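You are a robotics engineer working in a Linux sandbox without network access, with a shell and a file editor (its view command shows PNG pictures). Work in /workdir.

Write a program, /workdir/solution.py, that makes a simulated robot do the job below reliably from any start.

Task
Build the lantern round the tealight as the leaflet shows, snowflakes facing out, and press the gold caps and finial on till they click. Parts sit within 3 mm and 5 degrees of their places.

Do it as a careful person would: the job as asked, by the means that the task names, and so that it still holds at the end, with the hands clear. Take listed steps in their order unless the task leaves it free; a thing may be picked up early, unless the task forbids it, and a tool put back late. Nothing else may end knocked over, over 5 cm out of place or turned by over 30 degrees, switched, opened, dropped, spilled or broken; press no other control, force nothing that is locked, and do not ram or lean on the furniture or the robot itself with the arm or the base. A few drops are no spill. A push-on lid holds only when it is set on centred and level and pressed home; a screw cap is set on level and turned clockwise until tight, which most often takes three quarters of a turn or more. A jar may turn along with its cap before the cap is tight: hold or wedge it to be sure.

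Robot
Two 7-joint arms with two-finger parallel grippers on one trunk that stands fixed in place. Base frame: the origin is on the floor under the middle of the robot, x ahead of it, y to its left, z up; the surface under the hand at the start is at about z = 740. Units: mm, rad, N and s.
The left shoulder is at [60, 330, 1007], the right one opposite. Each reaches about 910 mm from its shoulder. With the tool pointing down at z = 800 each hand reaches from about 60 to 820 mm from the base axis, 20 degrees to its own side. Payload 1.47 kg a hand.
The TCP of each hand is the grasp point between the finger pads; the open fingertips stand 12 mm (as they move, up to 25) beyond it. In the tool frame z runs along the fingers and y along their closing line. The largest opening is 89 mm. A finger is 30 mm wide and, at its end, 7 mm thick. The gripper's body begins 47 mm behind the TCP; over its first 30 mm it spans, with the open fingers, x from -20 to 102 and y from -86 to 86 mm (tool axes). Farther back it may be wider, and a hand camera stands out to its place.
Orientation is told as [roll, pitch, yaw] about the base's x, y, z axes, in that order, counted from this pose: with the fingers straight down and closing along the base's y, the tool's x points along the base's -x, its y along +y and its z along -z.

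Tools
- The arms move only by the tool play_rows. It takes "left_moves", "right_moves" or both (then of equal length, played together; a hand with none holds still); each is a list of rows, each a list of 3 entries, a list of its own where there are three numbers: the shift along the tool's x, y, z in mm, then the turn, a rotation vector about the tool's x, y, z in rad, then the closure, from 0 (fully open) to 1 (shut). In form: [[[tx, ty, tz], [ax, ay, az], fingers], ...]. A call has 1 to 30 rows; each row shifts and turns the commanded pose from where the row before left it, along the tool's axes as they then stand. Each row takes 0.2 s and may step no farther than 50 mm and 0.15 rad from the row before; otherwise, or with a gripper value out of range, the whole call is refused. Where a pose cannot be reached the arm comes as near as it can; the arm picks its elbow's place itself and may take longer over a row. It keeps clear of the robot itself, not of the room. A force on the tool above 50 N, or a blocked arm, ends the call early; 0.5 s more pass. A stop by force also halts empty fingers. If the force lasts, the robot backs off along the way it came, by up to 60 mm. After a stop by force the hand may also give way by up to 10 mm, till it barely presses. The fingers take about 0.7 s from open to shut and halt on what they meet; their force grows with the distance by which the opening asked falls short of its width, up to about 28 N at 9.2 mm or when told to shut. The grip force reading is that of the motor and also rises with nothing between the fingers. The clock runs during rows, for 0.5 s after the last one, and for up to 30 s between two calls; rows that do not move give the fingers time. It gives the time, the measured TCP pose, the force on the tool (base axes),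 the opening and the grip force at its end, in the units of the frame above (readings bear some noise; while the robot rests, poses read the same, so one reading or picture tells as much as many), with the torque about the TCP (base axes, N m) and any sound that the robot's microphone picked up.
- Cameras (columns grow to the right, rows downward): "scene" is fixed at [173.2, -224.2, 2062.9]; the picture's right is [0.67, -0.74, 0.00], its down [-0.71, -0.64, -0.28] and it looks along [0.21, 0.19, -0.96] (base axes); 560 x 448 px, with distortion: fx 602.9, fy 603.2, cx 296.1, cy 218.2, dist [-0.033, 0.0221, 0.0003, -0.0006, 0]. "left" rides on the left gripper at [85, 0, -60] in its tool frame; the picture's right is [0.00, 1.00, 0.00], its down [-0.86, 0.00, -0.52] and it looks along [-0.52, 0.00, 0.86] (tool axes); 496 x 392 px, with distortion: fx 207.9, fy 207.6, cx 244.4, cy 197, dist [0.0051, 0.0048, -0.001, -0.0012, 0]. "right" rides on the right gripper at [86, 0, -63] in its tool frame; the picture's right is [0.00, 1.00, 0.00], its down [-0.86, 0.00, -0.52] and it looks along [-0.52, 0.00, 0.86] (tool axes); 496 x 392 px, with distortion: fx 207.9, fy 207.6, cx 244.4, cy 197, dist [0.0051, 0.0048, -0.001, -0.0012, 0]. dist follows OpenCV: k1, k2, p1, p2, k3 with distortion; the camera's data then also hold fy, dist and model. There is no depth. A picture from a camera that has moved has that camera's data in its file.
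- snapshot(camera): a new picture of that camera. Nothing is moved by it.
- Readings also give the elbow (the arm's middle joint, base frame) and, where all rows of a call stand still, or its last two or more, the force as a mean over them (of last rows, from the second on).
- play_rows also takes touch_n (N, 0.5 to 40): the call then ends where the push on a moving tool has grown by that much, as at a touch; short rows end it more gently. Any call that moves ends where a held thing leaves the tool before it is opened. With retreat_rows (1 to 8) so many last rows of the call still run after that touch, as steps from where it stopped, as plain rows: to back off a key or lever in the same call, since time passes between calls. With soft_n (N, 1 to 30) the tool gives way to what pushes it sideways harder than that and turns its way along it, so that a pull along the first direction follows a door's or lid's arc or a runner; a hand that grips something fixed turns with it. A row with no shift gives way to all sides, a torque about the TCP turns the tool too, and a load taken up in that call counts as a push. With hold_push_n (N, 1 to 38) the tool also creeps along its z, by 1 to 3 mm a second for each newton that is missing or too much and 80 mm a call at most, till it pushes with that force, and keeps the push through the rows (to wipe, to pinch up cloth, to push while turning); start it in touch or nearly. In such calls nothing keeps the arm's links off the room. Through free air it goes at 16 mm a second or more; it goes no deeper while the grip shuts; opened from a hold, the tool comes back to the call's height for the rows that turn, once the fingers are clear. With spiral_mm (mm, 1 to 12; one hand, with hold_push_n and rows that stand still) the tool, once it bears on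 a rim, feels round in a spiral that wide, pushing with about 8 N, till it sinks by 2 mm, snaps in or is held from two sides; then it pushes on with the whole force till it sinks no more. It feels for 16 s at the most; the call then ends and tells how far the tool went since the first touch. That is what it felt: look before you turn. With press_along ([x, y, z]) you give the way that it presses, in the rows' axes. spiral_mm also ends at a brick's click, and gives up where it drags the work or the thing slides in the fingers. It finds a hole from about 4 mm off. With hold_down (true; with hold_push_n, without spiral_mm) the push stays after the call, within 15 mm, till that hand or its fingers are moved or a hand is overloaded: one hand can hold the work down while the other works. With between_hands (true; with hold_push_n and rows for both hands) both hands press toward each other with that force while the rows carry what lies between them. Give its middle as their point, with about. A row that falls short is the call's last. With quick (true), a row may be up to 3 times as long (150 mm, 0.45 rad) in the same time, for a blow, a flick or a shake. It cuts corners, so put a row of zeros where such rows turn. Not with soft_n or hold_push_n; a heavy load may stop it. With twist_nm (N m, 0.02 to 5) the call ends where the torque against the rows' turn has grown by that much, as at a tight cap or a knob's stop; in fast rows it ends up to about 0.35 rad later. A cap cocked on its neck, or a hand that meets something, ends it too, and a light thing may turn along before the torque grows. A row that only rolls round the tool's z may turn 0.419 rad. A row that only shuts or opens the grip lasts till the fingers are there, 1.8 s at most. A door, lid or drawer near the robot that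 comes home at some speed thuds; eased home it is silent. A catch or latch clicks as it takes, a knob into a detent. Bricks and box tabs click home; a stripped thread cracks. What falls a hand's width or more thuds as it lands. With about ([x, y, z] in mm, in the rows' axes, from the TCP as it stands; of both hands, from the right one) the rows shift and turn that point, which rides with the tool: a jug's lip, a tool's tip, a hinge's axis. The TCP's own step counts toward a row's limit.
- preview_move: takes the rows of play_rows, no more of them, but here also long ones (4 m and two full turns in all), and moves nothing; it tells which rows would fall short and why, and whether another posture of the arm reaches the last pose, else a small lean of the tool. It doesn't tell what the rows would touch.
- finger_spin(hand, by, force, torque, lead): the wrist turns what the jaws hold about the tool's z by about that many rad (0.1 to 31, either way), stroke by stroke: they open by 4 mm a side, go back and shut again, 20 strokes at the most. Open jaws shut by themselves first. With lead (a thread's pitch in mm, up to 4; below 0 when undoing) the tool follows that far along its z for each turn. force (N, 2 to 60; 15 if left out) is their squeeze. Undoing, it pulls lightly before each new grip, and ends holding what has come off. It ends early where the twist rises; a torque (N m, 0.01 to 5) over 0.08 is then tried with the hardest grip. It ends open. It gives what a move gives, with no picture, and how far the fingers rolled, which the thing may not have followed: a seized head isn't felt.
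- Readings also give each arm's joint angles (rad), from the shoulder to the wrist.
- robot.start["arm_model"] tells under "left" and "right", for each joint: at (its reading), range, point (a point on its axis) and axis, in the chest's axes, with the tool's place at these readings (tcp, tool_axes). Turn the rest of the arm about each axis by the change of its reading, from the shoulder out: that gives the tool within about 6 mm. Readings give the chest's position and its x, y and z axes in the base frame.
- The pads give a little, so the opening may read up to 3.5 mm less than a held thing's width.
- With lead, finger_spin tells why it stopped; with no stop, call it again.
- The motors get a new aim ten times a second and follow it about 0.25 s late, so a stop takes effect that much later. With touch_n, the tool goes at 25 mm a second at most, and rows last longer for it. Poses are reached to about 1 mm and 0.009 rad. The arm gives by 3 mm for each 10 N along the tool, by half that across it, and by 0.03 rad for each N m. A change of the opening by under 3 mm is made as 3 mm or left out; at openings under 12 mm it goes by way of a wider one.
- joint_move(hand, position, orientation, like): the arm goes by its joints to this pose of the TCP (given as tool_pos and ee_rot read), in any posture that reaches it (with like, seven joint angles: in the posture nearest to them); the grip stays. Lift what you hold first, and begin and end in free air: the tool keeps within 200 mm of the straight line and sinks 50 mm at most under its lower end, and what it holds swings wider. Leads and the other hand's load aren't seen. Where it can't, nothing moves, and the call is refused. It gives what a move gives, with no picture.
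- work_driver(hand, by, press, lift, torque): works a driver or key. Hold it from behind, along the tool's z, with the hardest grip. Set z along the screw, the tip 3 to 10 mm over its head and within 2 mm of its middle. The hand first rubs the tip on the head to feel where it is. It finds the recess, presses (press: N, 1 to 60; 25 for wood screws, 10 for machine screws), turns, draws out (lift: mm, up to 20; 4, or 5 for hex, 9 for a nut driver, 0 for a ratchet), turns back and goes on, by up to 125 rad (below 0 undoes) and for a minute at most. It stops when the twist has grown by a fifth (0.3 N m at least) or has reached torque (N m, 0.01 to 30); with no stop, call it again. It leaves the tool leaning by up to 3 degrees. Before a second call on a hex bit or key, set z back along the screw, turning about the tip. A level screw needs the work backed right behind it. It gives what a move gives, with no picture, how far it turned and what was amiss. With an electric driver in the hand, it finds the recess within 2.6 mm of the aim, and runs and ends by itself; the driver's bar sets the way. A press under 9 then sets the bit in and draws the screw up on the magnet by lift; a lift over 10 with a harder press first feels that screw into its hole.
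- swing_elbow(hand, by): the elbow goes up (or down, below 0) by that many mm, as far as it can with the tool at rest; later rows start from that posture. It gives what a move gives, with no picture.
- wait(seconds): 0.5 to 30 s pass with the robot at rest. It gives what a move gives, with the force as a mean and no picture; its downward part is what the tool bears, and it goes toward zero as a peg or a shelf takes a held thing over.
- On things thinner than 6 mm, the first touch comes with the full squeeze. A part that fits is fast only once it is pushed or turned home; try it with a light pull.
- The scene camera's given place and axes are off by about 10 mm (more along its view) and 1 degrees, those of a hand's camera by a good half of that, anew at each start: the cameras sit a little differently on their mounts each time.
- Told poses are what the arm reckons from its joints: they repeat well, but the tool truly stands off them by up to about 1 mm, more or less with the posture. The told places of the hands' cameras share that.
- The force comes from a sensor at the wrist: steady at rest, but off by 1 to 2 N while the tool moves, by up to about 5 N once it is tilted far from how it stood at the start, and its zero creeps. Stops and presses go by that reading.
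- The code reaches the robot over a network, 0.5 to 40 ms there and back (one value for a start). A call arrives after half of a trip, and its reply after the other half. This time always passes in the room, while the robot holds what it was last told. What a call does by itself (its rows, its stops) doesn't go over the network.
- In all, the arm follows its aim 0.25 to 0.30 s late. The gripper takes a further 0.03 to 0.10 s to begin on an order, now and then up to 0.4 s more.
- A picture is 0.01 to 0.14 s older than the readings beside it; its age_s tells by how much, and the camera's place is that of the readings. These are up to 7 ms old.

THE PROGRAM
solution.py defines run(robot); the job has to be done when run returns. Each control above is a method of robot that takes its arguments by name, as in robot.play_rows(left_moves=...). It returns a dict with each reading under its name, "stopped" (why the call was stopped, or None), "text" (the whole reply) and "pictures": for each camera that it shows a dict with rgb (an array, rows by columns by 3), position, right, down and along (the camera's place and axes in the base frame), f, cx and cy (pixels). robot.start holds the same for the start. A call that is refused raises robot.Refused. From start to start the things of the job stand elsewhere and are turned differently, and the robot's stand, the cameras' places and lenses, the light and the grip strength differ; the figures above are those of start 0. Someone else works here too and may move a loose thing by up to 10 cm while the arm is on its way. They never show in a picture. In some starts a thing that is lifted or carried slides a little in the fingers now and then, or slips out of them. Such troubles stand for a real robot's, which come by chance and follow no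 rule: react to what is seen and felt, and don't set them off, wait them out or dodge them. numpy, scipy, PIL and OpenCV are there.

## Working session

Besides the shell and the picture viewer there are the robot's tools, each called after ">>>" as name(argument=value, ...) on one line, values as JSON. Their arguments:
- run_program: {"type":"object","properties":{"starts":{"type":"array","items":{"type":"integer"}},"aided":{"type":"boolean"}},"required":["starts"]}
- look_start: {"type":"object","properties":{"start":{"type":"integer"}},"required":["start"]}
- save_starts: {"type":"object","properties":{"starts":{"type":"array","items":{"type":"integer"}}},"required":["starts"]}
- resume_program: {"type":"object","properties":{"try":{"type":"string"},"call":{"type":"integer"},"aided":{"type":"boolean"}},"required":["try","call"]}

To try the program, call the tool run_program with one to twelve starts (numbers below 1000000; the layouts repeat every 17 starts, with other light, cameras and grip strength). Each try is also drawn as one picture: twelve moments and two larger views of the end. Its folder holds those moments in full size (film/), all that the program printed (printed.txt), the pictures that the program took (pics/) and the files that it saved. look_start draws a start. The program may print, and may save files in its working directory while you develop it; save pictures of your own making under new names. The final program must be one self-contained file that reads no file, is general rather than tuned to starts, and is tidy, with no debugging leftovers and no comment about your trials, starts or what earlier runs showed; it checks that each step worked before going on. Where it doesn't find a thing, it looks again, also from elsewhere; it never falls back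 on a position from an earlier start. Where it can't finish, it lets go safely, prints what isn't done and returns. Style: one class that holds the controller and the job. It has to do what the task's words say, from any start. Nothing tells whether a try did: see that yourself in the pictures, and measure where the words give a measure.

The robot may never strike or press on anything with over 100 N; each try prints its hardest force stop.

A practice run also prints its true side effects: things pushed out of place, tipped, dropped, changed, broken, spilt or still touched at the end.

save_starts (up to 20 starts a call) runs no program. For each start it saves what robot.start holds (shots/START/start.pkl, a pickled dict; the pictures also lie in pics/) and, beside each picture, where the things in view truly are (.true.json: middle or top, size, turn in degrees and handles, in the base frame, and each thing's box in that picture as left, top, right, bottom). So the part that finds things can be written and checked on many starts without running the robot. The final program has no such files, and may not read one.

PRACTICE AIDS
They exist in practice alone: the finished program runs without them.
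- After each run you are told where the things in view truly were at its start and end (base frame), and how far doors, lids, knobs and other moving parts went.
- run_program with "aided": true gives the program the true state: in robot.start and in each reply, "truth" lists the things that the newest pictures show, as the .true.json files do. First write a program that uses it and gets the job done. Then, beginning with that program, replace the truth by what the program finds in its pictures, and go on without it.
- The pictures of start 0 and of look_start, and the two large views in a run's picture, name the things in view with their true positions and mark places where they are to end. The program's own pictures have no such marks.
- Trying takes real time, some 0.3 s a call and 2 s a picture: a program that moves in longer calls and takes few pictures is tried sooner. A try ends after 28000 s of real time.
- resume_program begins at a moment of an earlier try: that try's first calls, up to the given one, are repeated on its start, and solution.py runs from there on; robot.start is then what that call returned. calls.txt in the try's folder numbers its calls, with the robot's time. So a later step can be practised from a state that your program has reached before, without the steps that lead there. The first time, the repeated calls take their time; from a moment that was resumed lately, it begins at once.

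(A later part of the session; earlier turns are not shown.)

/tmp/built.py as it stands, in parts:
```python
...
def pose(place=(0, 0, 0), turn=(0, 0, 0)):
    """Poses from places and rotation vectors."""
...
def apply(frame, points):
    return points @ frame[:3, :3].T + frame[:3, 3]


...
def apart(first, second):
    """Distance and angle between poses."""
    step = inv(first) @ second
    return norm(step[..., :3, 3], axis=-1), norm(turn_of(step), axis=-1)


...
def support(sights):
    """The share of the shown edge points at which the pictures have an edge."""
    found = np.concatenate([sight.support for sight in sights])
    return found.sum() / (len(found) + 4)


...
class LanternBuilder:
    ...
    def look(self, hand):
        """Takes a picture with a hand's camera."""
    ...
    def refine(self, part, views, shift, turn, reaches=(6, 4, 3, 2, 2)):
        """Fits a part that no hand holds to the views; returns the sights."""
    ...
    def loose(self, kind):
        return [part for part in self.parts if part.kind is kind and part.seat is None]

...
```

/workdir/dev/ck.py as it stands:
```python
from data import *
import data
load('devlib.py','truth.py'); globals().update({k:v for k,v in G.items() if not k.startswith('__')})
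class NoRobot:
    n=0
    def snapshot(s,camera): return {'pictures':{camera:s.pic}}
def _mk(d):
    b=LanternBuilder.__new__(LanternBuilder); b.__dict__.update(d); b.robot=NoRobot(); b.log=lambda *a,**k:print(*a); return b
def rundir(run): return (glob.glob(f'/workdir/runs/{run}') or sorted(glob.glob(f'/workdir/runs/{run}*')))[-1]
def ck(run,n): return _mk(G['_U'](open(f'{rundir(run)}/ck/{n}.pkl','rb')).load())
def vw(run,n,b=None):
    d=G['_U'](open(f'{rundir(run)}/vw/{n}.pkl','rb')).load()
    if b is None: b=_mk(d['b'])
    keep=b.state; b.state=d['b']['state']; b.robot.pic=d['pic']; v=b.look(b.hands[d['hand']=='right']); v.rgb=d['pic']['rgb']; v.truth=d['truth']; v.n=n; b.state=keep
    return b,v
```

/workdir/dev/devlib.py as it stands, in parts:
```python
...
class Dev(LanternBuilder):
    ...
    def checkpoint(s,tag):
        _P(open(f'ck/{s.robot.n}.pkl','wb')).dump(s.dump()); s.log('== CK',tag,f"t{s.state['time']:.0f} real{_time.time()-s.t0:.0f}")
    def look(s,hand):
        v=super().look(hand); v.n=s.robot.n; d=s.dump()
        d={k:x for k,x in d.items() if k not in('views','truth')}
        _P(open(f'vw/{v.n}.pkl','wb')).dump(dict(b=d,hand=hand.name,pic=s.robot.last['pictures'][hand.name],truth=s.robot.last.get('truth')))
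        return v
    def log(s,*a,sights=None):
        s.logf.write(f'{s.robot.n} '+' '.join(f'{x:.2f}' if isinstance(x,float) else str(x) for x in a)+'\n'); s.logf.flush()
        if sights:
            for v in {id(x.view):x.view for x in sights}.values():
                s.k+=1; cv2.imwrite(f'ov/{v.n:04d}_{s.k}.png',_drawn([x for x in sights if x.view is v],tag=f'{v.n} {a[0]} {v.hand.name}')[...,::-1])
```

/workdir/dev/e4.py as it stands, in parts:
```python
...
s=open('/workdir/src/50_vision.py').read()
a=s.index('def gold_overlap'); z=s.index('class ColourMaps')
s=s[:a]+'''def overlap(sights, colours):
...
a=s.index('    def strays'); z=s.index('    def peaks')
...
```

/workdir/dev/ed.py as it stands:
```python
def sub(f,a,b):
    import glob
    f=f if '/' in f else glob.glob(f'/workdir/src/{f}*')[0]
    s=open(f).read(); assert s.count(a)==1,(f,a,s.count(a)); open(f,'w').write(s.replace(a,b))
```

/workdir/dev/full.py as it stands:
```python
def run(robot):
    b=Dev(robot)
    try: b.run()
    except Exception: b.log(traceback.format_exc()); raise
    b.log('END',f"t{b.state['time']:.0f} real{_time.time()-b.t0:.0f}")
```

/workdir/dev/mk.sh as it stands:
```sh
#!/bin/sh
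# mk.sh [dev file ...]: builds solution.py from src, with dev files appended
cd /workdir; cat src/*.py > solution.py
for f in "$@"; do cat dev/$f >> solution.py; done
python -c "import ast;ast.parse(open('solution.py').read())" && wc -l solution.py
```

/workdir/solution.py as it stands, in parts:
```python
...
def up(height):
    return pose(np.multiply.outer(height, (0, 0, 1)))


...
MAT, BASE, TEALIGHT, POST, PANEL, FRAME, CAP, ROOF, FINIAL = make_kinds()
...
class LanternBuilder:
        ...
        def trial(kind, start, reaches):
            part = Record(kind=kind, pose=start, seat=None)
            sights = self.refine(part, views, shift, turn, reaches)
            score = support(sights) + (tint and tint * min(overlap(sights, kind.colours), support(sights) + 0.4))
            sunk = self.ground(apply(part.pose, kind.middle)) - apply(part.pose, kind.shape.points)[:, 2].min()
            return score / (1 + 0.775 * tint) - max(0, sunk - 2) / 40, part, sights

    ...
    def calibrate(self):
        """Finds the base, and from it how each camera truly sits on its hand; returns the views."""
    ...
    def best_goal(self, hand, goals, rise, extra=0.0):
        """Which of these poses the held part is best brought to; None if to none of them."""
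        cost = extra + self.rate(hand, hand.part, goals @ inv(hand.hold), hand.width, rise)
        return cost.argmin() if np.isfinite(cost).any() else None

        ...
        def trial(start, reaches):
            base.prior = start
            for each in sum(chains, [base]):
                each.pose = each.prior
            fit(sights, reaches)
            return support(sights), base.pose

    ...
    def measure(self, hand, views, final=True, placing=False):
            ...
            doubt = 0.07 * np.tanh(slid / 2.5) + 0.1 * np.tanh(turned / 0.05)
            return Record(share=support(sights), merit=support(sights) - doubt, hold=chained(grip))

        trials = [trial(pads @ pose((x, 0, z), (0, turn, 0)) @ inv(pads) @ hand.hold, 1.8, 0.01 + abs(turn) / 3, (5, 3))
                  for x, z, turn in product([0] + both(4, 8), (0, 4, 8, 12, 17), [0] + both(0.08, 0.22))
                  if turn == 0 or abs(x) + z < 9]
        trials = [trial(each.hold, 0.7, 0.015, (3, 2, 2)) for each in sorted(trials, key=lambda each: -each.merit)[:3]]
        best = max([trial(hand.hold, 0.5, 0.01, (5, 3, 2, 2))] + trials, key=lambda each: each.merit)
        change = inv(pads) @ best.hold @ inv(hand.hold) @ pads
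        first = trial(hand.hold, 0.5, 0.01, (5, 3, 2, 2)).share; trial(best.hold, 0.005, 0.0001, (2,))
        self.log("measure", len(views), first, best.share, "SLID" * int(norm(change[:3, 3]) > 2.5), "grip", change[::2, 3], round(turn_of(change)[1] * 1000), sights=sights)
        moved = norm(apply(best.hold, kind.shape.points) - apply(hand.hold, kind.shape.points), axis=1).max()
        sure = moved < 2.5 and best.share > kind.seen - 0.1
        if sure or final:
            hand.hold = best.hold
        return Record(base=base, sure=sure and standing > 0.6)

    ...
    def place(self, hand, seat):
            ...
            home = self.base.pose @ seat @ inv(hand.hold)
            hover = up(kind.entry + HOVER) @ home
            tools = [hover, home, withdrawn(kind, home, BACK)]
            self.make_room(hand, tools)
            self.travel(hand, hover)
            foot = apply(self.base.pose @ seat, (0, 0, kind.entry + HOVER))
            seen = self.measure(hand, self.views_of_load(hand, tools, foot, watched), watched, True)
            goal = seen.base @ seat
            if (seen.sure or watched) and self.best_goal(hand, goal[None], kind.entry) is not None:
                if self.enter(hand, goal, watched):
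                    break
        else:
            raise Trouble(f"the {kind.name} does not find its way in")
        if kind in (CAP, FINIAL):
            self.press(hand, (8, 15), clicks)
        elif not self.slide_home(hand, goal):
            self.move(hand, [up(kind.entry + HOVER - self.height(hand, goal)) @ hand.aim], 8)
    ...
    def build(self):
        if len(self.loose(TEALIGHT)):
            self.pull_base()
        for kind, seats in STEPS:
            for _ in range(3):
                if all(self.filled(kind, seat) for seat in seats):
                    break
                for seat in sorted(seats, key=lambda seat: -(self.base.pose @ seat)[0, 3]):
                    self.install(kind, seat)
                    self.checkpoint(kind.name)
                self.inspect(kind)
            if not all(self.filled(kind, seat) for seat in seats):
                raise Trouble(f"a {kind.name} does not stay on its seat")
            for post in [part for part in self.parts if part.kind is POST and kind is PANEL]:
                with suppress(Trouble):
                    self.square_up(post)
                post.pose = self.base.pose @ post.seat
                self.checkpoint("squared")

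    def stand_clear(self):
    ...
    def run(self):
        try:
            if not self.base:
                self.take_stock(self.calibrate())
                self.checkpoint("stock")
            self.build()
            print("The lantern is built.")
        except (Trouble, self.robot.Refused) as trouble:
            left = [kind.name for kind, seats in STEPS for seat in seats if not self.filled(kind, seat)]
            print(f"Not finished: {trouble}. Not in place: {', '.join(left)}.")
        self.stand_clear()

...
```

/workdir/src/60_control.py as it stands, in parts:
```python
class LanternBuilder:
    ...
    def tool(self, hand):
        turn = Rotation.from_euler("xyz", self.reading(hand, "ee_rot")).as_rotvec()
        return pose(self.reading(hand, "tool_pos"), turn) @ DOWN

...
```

>>> resume_program(try="031_start47", call=175, aided=true)

```text
start 47: the program ran to its end; ended at 1273 s after 484 calls; force stops 0; side effects: none; picture: runs/033_start47/film.png
truly, at the start (base frame, mm): battery tealight middle [493.0, -51.0, 765.0], turned -176.0 degrees; grooved post middle [505.0, 180.0, 798.0], turned -90.0 degrees; snowflake panel middle [639.0, 155.0, 798.0], turned -90.0 degrees; grooved post middle [505.0, 125.0, 798.0], turned -90.0 degrees; snowflake panel middle [639.0, 40.0, 798.0], turned -90.0 degrees; grooved post middle [505.0, 70.0, 798.0], turned -90.0 degrees; snowflake panel middle [729.0, 155.0, 798.0], turned -90.0 degrees; grooved post middle [505.0, 15.0, 798.0], turned -90.0 degrees; snowflake panel middle [729.0, 40.0, 798.0], turned -90.0 degrees; crown frame middle [705.0, -280.0, 759.0], turned -90.0 degrees; lantern roof middle [705.0, -410.0, 774.0], turned -90.0 degrees; corner cap middle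 [465.0, -452.0, 756.0], turned -151.0 degrees; corner cap middle [505.0, -357.0, 756.0], turned 46.0 degrees; corner cap middle [614.0, -339.0, 756.0], turned 11.0 degrees; corner cap middle [495.0, -405.0, 756.0], turned -90.0 degrees; pointed finial middle [463.0, -296.0, 758.0], turned -178.0 degrees
truly, at the end (base frame, mm): grooved post middle [706.0, -71.0, 815.0], turned 180.0 degrees; snowflake panel middle [661.0, -72.0, 815.0], turned -178.0 degrees; grooved post middle [614.0, -74.0, 815.0], turned -89.0 degrees; snowflake panel middle [615.0, -119.0, 815.0], turned -88.0 degrees; grooved post middle [616.0, -166.0, 815.0], turned -89.0 degrees; crown frame middle [661.0, -118.0, 868.0], turned -89.0 degrees; lantern roof middle [662.0, -118.0, 891.0], turned -89.0 degrees; corner cap middle [614.0, -74.0, 879.0], turned -101.0 degrees; corner cap middle [706.0, -72.0, 879.0], turned 150.0 degrees; corner cap middle [708.0, -164.0, 879.0], turned 28.0 degrees; corner cap middle [616.0, -166.0, 879.0], turned -61.0 degrees; pointed finial middle [662.0, -118.0, 925.0], turned -149.0 degrees
The lantern is built.
```

```bash
cd /workdir && grep -E "TROUBLE|DROPPED|choice panel|felt|hand over|nudge|TRUE|twist|  true|turned|END|Error" runs/033_start47/log.txt | cut -c1-125
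```

```text
175 choice panel right 1.17 [639.1  40.3 749.3] z [ 0. -0. -1.] 
185 DROPPED flat [545.5 -27.7 748.7]
185 TROUBLE laid 2
210 choice panel left 20.54 [511.8 -59.5 749.2] z [ 0. -0. -1.] detour
220 felt 3.67
222 hand over left 1.07 [ 540.5 -114.8  850.4] [-0.2 -0.9  0.4]
253 TRUE panel [] [(614, -166, 0.0), (613, -74, 0.0), (706, -165, -3.0), (705, -73, 6.0)]
253 choice panel left 3.14 [638.5 155.5 748.9] z [ 0.  -0.6 -0.8] 
256 TROUBLE the panel was not where it had been seen
264 choice panel left 2.89 [728.4 155.8 748.5] z [ 0.  -0.6 -0.8] 
267 TROUBLE the panel was not where it had been seen
276 choice panel left 2.87 [728.8  40.2 748.8] z [ 0.  -0.6 -0.8] 
288 DROPPED flat [ 546.6 -255.9  748.8]
288 TROUBLE laid 1
312 choice panel left 20.57 [ 518.5 -207.9  749.4] z [ 0.1 -0.2 -1. ] detour
321 felt 2.21
323 hand over left 0.39 [ 510.6 -117.2  852.3] [ 0.4 -0.9  0.3]
355 TRUE panel [] [(614, -166, 0.0), (613, -74, 0.0), (706, -166, -2.0), (705, -73, 6.0)]
355 choice panel left 1.50 [640.  154.9 748.6] z [-0.   0.2 -1. ] 
368 DROPPED flat [ 559.8 -266.6  748.8]
368 TROUBLE laid 0
397 choice panel right 19.68 [ 511.8 -241.3  749. ] z [ 0. -0. -1.] detour
405 felt 4.43
407 hand over right 1.25 [ 512.2 -149.   964.1] [ 0.4 -0.2 -0.9]
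435 TRUE panel [-90.0] [(614, -166, 0.0), (613, -74, 0.0), (706, -166, -2.0), (706, -73, -1.0)]
435 choice panel left 1.27 [730.5 155.2 748.8] z [ 0.  -0.4 -0.9] 
456 TRUE panel [] [(614, -166, 0.0), (613, -74, 0.0), (706, -166, -2.0), (706, -73, -1.0)]
466 twist right [ 613.6 -165.7  765.1] 0.88 [(0.88, -0.3), (0.87, -0.0), (0.88, -0.5)]
466   true [0.0] 0.43
467 TRUE squared [] [(614, -166, 0.0), (613, -74, 0.0), (706, -166, -2.0), (706, -73, -1.0)]
470 twist right [ 705.6 -165.   765.1] 0.92 [(0.91, -2.4), (0.92, -2.0), (0.91, -3.0)]
470   true [-2.0] 0.43
471 TRUE squared [] [(614, -166, 0.0), (613, -74, 0.0), (706, -166, -2.0), (706, -73, -1.0)]
474 twist right [612.9 -73.7 765.1] 0.69 [(0.69, -0.2), (0.69, 0.2), (0.69, -0.5)]
474   true [0.0] 0.43
475 TRUE squared [] [(614, -166, 0.0), (613, -74, 0.0), (706, -166, -2.0), (706, -73, -1.0)]
478 twist right [704.9 -73.  765.1] 0.94 [(0.93, -1.0), (0.94, -0.5), (0.89, -4.3)]
478   true [-1.0] 0.43
479 TRUE squared [] [(614, -166, 0.0), (613, -74, 0.0), (706, -166, -2.0), (706, -73, -1.0)]
495 TRUE crown frame [] [(614, -166, 0.0), (613, -74, 0.0), (706, -166, -2.0), (706, -73, -1.0)]
521 TRUE cap [] [(615, -166, 0.0), (613, -75, 1.0), (707, -165, -1.0), (706, -73, -1.0)]
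552 TRUE cap [] [(616, -166, 1.0), (614, -74, 2.0), (708, -164, -1.0), (706, -71, 0.0)]
569 TRUE cap [] [(616, -166, 1.0), (614, -74, 2.0), (708, -164, 0.0), (706, -71, 0.0)]
588 TRUE cap [] [(616, -166, 1.0), (614, -74, 1.0), (708, -164, -1.0), (706, -71, 0.0)]
614 TRUE roof [] [(616, -166, 1.0), (614, -74, 1.0), (708, -164, -1.0), (706, -71, 0.0)]
651 TRUE finial [-89.0] [(616, -166, 1.0), (614, -74, 1.0), (706, -71, 0.0)]
659 TRUE end [] [(616, -166, 1.0), (614, -74, 1.0), (708, -164, -1.0), (706, -71, 0.0)]
659 END t1273 real1509
```

```bash
cd /workdir && grep -E "^(256|267|279|280|281|282) sight" runs/033_start47/log.txt; grep -h "sight panel" runs/027_start*/log.txt | awk '{print $5}' | sort -n | head -20 | tr '\n' ' '; cd dev; python - <<'EOF'
import cv2,glob,numpy as np
fs=sorted(glob.glob('../runs/033_start47/ov/0256*')+glob.glob('../runs/033_start47/ov/0267*'))
cv2.imwrite('../pics/a.png',np.hstack([cv2.resize(cv2.imread(f),(400,400)) for f in fs]))
EOF
```

```text
256 sight panel left 0.22 77 2.58 0.00
267 sight panel left 0.40 78 0.43 0.00
279 sight panel left 0.62 78 0.49 0.00
281 sight panel left 0.46 72 0.34 0.00
0.24 0.30 0.35 0.39 0.40 0.40 0.43 0.45 0.46 0.46 0.47 0.47 0.48 0.49 0.49 0.50 0.50 0.50 0.50 0.51 
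```

View /workdir/pics/a.png

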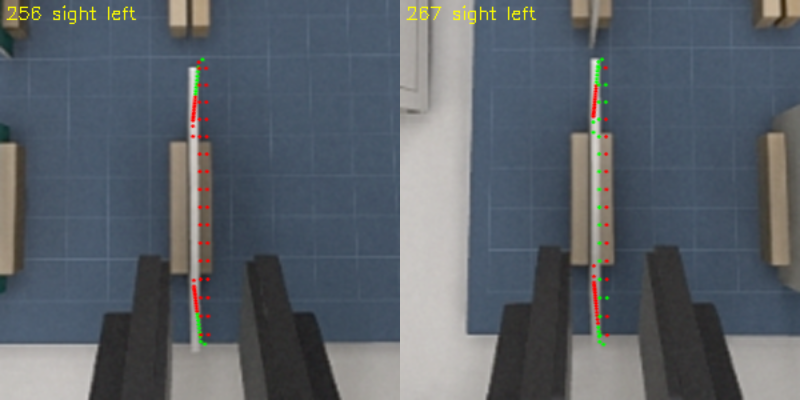

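```bash
cd /workdir/dev && cat > g.py <<'EOF'
from ck import *
import re
rows=[]
for d in sorted(glob.glob('/workdir/runs/027_start*')+glob.glob('/workdir/runs/033*')):
    run=d.split('/')[-1]; L=open(d+'/log.txt').read().splitlines()
    for i,l in enumerate(L):
        if ' sight ' in l and ' choice ' in L[i-1]:
            w=l.replace('crown ','').split(); n=int(w[0])
            if float(w[4])>0.58: continue
            b,v=vw(run,n); kind=G['_KINDS'][{'frame':'crown frame'}.get(w[2],w[2])]
            p=min(b.loose(kind),key=lambda p:norm(apply(p.pose,kind.middle)-apply(v.tool,np.array([0,0,80.]))))
            P=p.pose; out=[]
            for off,re_,turn in ((0,(5,3,2,2),.003),(0,(2,2,2),.003),(1.2,(2,2,2),.003),(-1.2,(2,2,2),.003),(0,(2,2,2),.015)):
                p.pose=pose(off*v.tool[:3,1])@P; S=b.refine(p,[v],(2,2,.4),(turn,turn,.04),re_)
                out.append('%.2f/%+.1f'%(support(S),(p.pose-P)[:3,3]@v.tool[:3,1]))
            print(run[-2:],n,w[2],*out)
EOF
python g.py | head -40
```

```text
34 223 panel 0.52/-1.0 0.64/+0.3 0.45/+0.7 0.50/-1.1 0.88/+1.9
34 245 panel 0.24/+0.7 0.24/+0.2 0.32/+1.6 0.20/-0.3 0.25/+1.0
34 294 panel 0.50/+0.5 0.50/+0.4 0.54/+1.4 0.47/-0.9 0.49/+1.5
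34 313 panel 0.56/-0.2 0.56/-0.2 0.56/-0.2 0.56/-0.2 0.56/-0.2
34 343 panel 0.54/-1.2 0.56/-0.5 0.57/-0.4 0.50/-1.1 0.64/-1.7
34 446 cap 0.23/+0.1 0.23/-0.3 0.25/+0.3 0.23/-0.5 0.23/-0.2
34 493 cap 0.34/+1.6 0.33/+0.0 0.35/+0.5 0.31/-0.5 0.36/+0.0
34 527 cap 0.41/-0.8 0.44/-0.8 0.40/+1.8 0.43/-0.8 0.42/-0.8
34 545 cap 0.39/-0.5 0.41/-0.4 0.29/+1.3 0.41/-0.9 0.41/-0.5
34 563 cap 0.54/+2.9 0.29/+0.2 0.29/+1.2 0.44/-2.0 0.32/+0.2
34 585 cap 0.41/+0.1 0.39/-0.1 0.40/+0.4 0.38/-0.3 0.39/-0.1
34 603 cap 0.41/+0.1 0.41/+0.0 0.42/+1.7 0.35/-0.8 0.40/+0.0
36 92 tealight 0.00/+0.0 0.00/+0.0 0.00/+1.2 0.00/-1.2 0.00/+0.0
37 309 panel 0.46/-0.3 0.45/-0.4 0.63/+1.2 0.60/-0.8 0.69/-1.6
38 202 panel 0.57/-0.1 0.57/-0.1 0.59/-0.1 0.33/-1.1 0.52/-0.5
39 267 panel 0.54/-0.3 0.66/+0.1 0.66/+0.1 0.47/-1.4 0.69/+0.1
39 297 frame 0.44/-0.1 0.44/-0.1 0.44/-0.2 0.45/-0.1 0.49/+0.0
39 314 frame 0.54/+0.2 0.54/+0.2 0.53/+0.3 0.53/+0.2 0.54/+0.2
39 460 finial 0.40/-2.2 0.40/-1.8 0.21/+1.2 0.36/-2.2 0.40/-1.7
39 478 finial 0.46/+0.4 0.51/+0.5 0.54/+0.4 0.43/-1.4 0.54/+0.5
40 179 post 0.54/-0.2 0.52/-0.2 0.28/+1.4 0.54/-0.5 0.52/-0.1
40 313 frame 0.40/-0.9 0.38/-0.9 0.20/+0.9 0.40/-0.9 0.41/-1.1
40 324 frame 0.45/-0.5 0.44/-0.1 0.42/+1.1 0.45/-0.5 0.54/-0.2
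40 338 frame 0.39/-1.0 0.35/-1.0 0.26/+1.6 0.39/-1.3 0.40/-1.3
40 389 frame 0.39/+0.3 0.45/+0.1 0.43/+0.2 0.45/+0.1 0.43/-0.0
40 401 frame 0.51/-0.0 0.45/-0.5 0.37/-0.0 0.44/-0.5 0.48/-0.4
41 226 panel 0.48/+1.3 0.46/-0.4 0.47/+1.3 0.46/-0.4 0.46/-0.3
42 137 tealight 0.41/-0.2 0.13/-0.5 0.13/+0.4 0.23/-1.1 0.13/-0.5
42 150 tealight 0.00/+0.0 0.00/+0.0 0.00/+1.2 0.00/-1.2 0.00/+0.0
42 536 finial 0.55/+0.3 0.65/+0.3 0.67/+0.3 0.54/+0.4 0.68/+0.4
43 101 tealight 0.00/+0.0 0.00/+0.0 0.00/+1.2 0.00/-1.2 0.00/+0.0
43 202 panel 0.53/+0.0 0.60/-0.0 0.68/+0.9 0.57/-1.2 0.86/-1.8
44 188 panel 0.56/-0.6 0.58/-0.6 0.60/+1.2 0.52/-0.6 0.94/+1.4
45 221 panel 0.47/+0.7 0.41/-0.2 0.48/+0.7 0.70/-0.7 0.73/-1.3
45 282 panel 0.58/+0.4 0.57/+0.4 0.57/+0.4 0.54/-1.4 0.94/-1.6
47 256 panel 0.22/+0.2 0.62/-0.9 0.56/+1.4 0.95/-1.6 0.87/+2.4
47 267 panel 0.40/-0.2 0.39/-0.3 0.51/+1.5 0.95/-1.7 0.53/-0.2
```

```bash
cd /workdir/dev && cat > e.py <<'EOF'
from ed import sub
sub('85','''        before = part.pose
        sights = self.refine(part, [self.look(hand)], shift, turn, (5, 3, 2, 2))
        distance, angle = apart(before @ pose(part.kind.middle), part.pose @ pose(part.kind.middle))
        self.log("sight", part.kind.name, hand.name, support(sights), len(sights[0].support), distance, angle, sights=sights)
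''','''        view, before, fits = self.look(hand), part.pose, []
        for aside, reach in ((0, 5), (0, 2), (1.5, 2), (-1.5, 2)):
            part.pose = pose(aside * view.tool[:3, 1]) @ before
            fits.append((self.refine(part, [view], shift, turn, (reach, min(reach, 3), 2, 2)), part.pose, abs(aside)))
        sights, part.pose, _ = max(fits, key=lambda each: support(each[0]) - each[2] / 25)
        distance = norm(apply(part.pose - before, part.kind.middle))
        self.log("sight", part.kind.name, hand.name, support(sights), len(sights[0].support), distance, sights=sights)
''')
EOF
python e.py; cd ../runs; for s in 37 45 36; do echo == $s; awk '/does not find its way/{print NR; exit}' 027_start$s/log.txt | while read n; do sed -n "$((n-17)),$((n+1))p" 027_start$s/log.txt | grep -v "lantern\|sight" | cut -c1-100; done; done
```

```text
== 37
438 entered [ 0.2  0.1 -7.8] [ 0.5 -1.5  0.3]
439 press 8 901.00 [-1.6 -2.1  9. ] None
440 press 15 901.00 [-2.9 -2.3 15. ] None
441 press 1.50 901.00 [-0.3 -1.   0.5] None
443 press home right 0.38 [ 0. -0. -1.]
451 press 15 912.50 [-5.2 -2.1 15.5] None
452 press 22 911.70 [-8.3 -2.3 22. ] snap
453 press 1.50 911.70 [-0.6  0.5  0. ] None
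454 == CK cap t896 real1359
454 choice cap left 4.91 [ 319.1 -334.1  748.2] z [-0.1 -0.3 -1. ] 
461 width 15.80
465 measure 1 0.54 0.71  grip [ 0.8 -1.8] -55
469 measure 2 0.58 0.58  grip [ 0.2 -0.1] 1
469 TROUBLE the cap does not find its way in
471 measure 1 0.76 0.83  grip [ 1.3 -1.4] -2
== 45
338 measure 1 0.96 0.96  grip [ 0.4 -0.2] -5
345 entered [-0.1  0.3 -6.4] [ 0.1 -0.3 -0.3]
346 seated 0.72 [ 0.  -0.3  0.9] [-0.3 -0.2]
348 == CK crown frame t652 real908
354 identify [674.9 -72.6 868.8] cro0/131:0.91
354 identify [674.9 -72.6 868.8] cro0/134:0.91
354 identify [674.9 -72.6 868.8] cro0/135:0.91
354 at seat crown frame 0.91 [-0.3 -0.   1.3] [0.91, 0.91]
354 choice cap right 4.29 [ 617.2 -315.7  748.2] z [ 0.   0.2 -1. ] 
361 width 16.10
364 measure 1 0.70 0.80  grip [ 0.9 -1.5] -7
368 measure 2 0.63 0.63  grip [-0.   0.2] -3
368 TROUBLE the cap does not find its way in
371 measure 1 0.77 0.79  grip [ 0.3 -0.4] -1
== 36
461 width 19.60
465 measure 1 0.52 0.67  grip [-1.3 -0.7] -283
467 set down [470.   19.3 760.7] [-0.8  0.5 -0.3] 1.79
478 identify [ 560.2 -119.3  924.8] fin0/120:0.00
478 identify [ 560.2 -119.3  929.3] fin0/120:0.00
478 identify [ 560.2 -119.3  934.3] fin0/120:0.00
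478 at seat finial 0.00 [0.  0.  0.5] [0.0, 0.0]
484 identify [454.4  28.3 756.7] fin107/149:0.85 fin108/149:0.85 fin108/149:0.85 fin91/143:0.70 cap1
484 choice finial right 10.14 [465.9  21.4 760.9] z [ 0.3 -0.2 -1. ] 
491 width 19.90
496 measure 1 0.63 0.84  grip [-0.5 -1.6] 43
498 measure 1 0.84 0.84  grip [ 0.1 -0. ] -1
498 TROUBLE the finial does not find its way in
```

```bash
cd /workdir/dev && cat > e.py <<'EOF'
from ed import sub
sub('85','self.best_goal(hand, goal[None], kind.entry) is not None','self.best_goal(hand, up([1.5]) @ goal, kind.entry) is not None')
sub('85','''        change = inv(pads) @ best.hold @ inv(hand.hold) @ pads
        first = trial(hand.hold, 0.5, 0.01, (5, 3, 2, 2)).share; trial(best.hold, 0.005, 0.0001, (2,))
''','''        change = inv(pads) @ best.hold @ inv(hand.hold) @ pads  #dev
        first = trial(hand.hold, 0.5, 0.01, (5, 3, 2, 2)).share; trial(best.hold, 0.005, 0.0001, (2,))  #dev
''')
sub('85','''        if len(self.loose(TEALIGHT)):
            self.pull_base()
''','''        self.pull_base()
''')
sub('85','''                    self.checkpoint(kind.name)
''','')
sub('85','''                self.checkpoint("squared")
''','')
sub('85','''            if not self.base:
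                self.take_stock(self.calibrate())
                self.checkpoint("stock")
''','''            self.take_stock(self.calibrate())
''')
sub('/workdir/dev/devlib.py','''    def look(s,hand):''','''    def calibrate(s): return None if s.resumed else super().calibrate()
    def take_stock(s,views):
        if views: super().take_stock(views); s.checkpoint('stock')
    def pull_base(s):
        if s.loose(TEALIGHT): super().pull_base()
    def install(s,kind,seat): super().install(kind,seat); s.checkpoint(kind.name)
    def look(s,hand):''')
EOF
python e.py; cat > fin.sh <<'EOF'
#!/bin/sh
# builds the final solution.py: src without the development lines
cd /workdir; cat src/*.py | grep -v '^ *self\.log(' | grep -v '#dev$' > solution.py
python -c "import ast;ast.parse(open('solution.py').read())" && wc -l solution.py
EOF
sh fin.sh; cd ..; sh dev/mk.sh devlib.py full.py; rm -rf bak/e; cp -r src bak/e
```

```text
2110 solution.py
2213 solution.py
```

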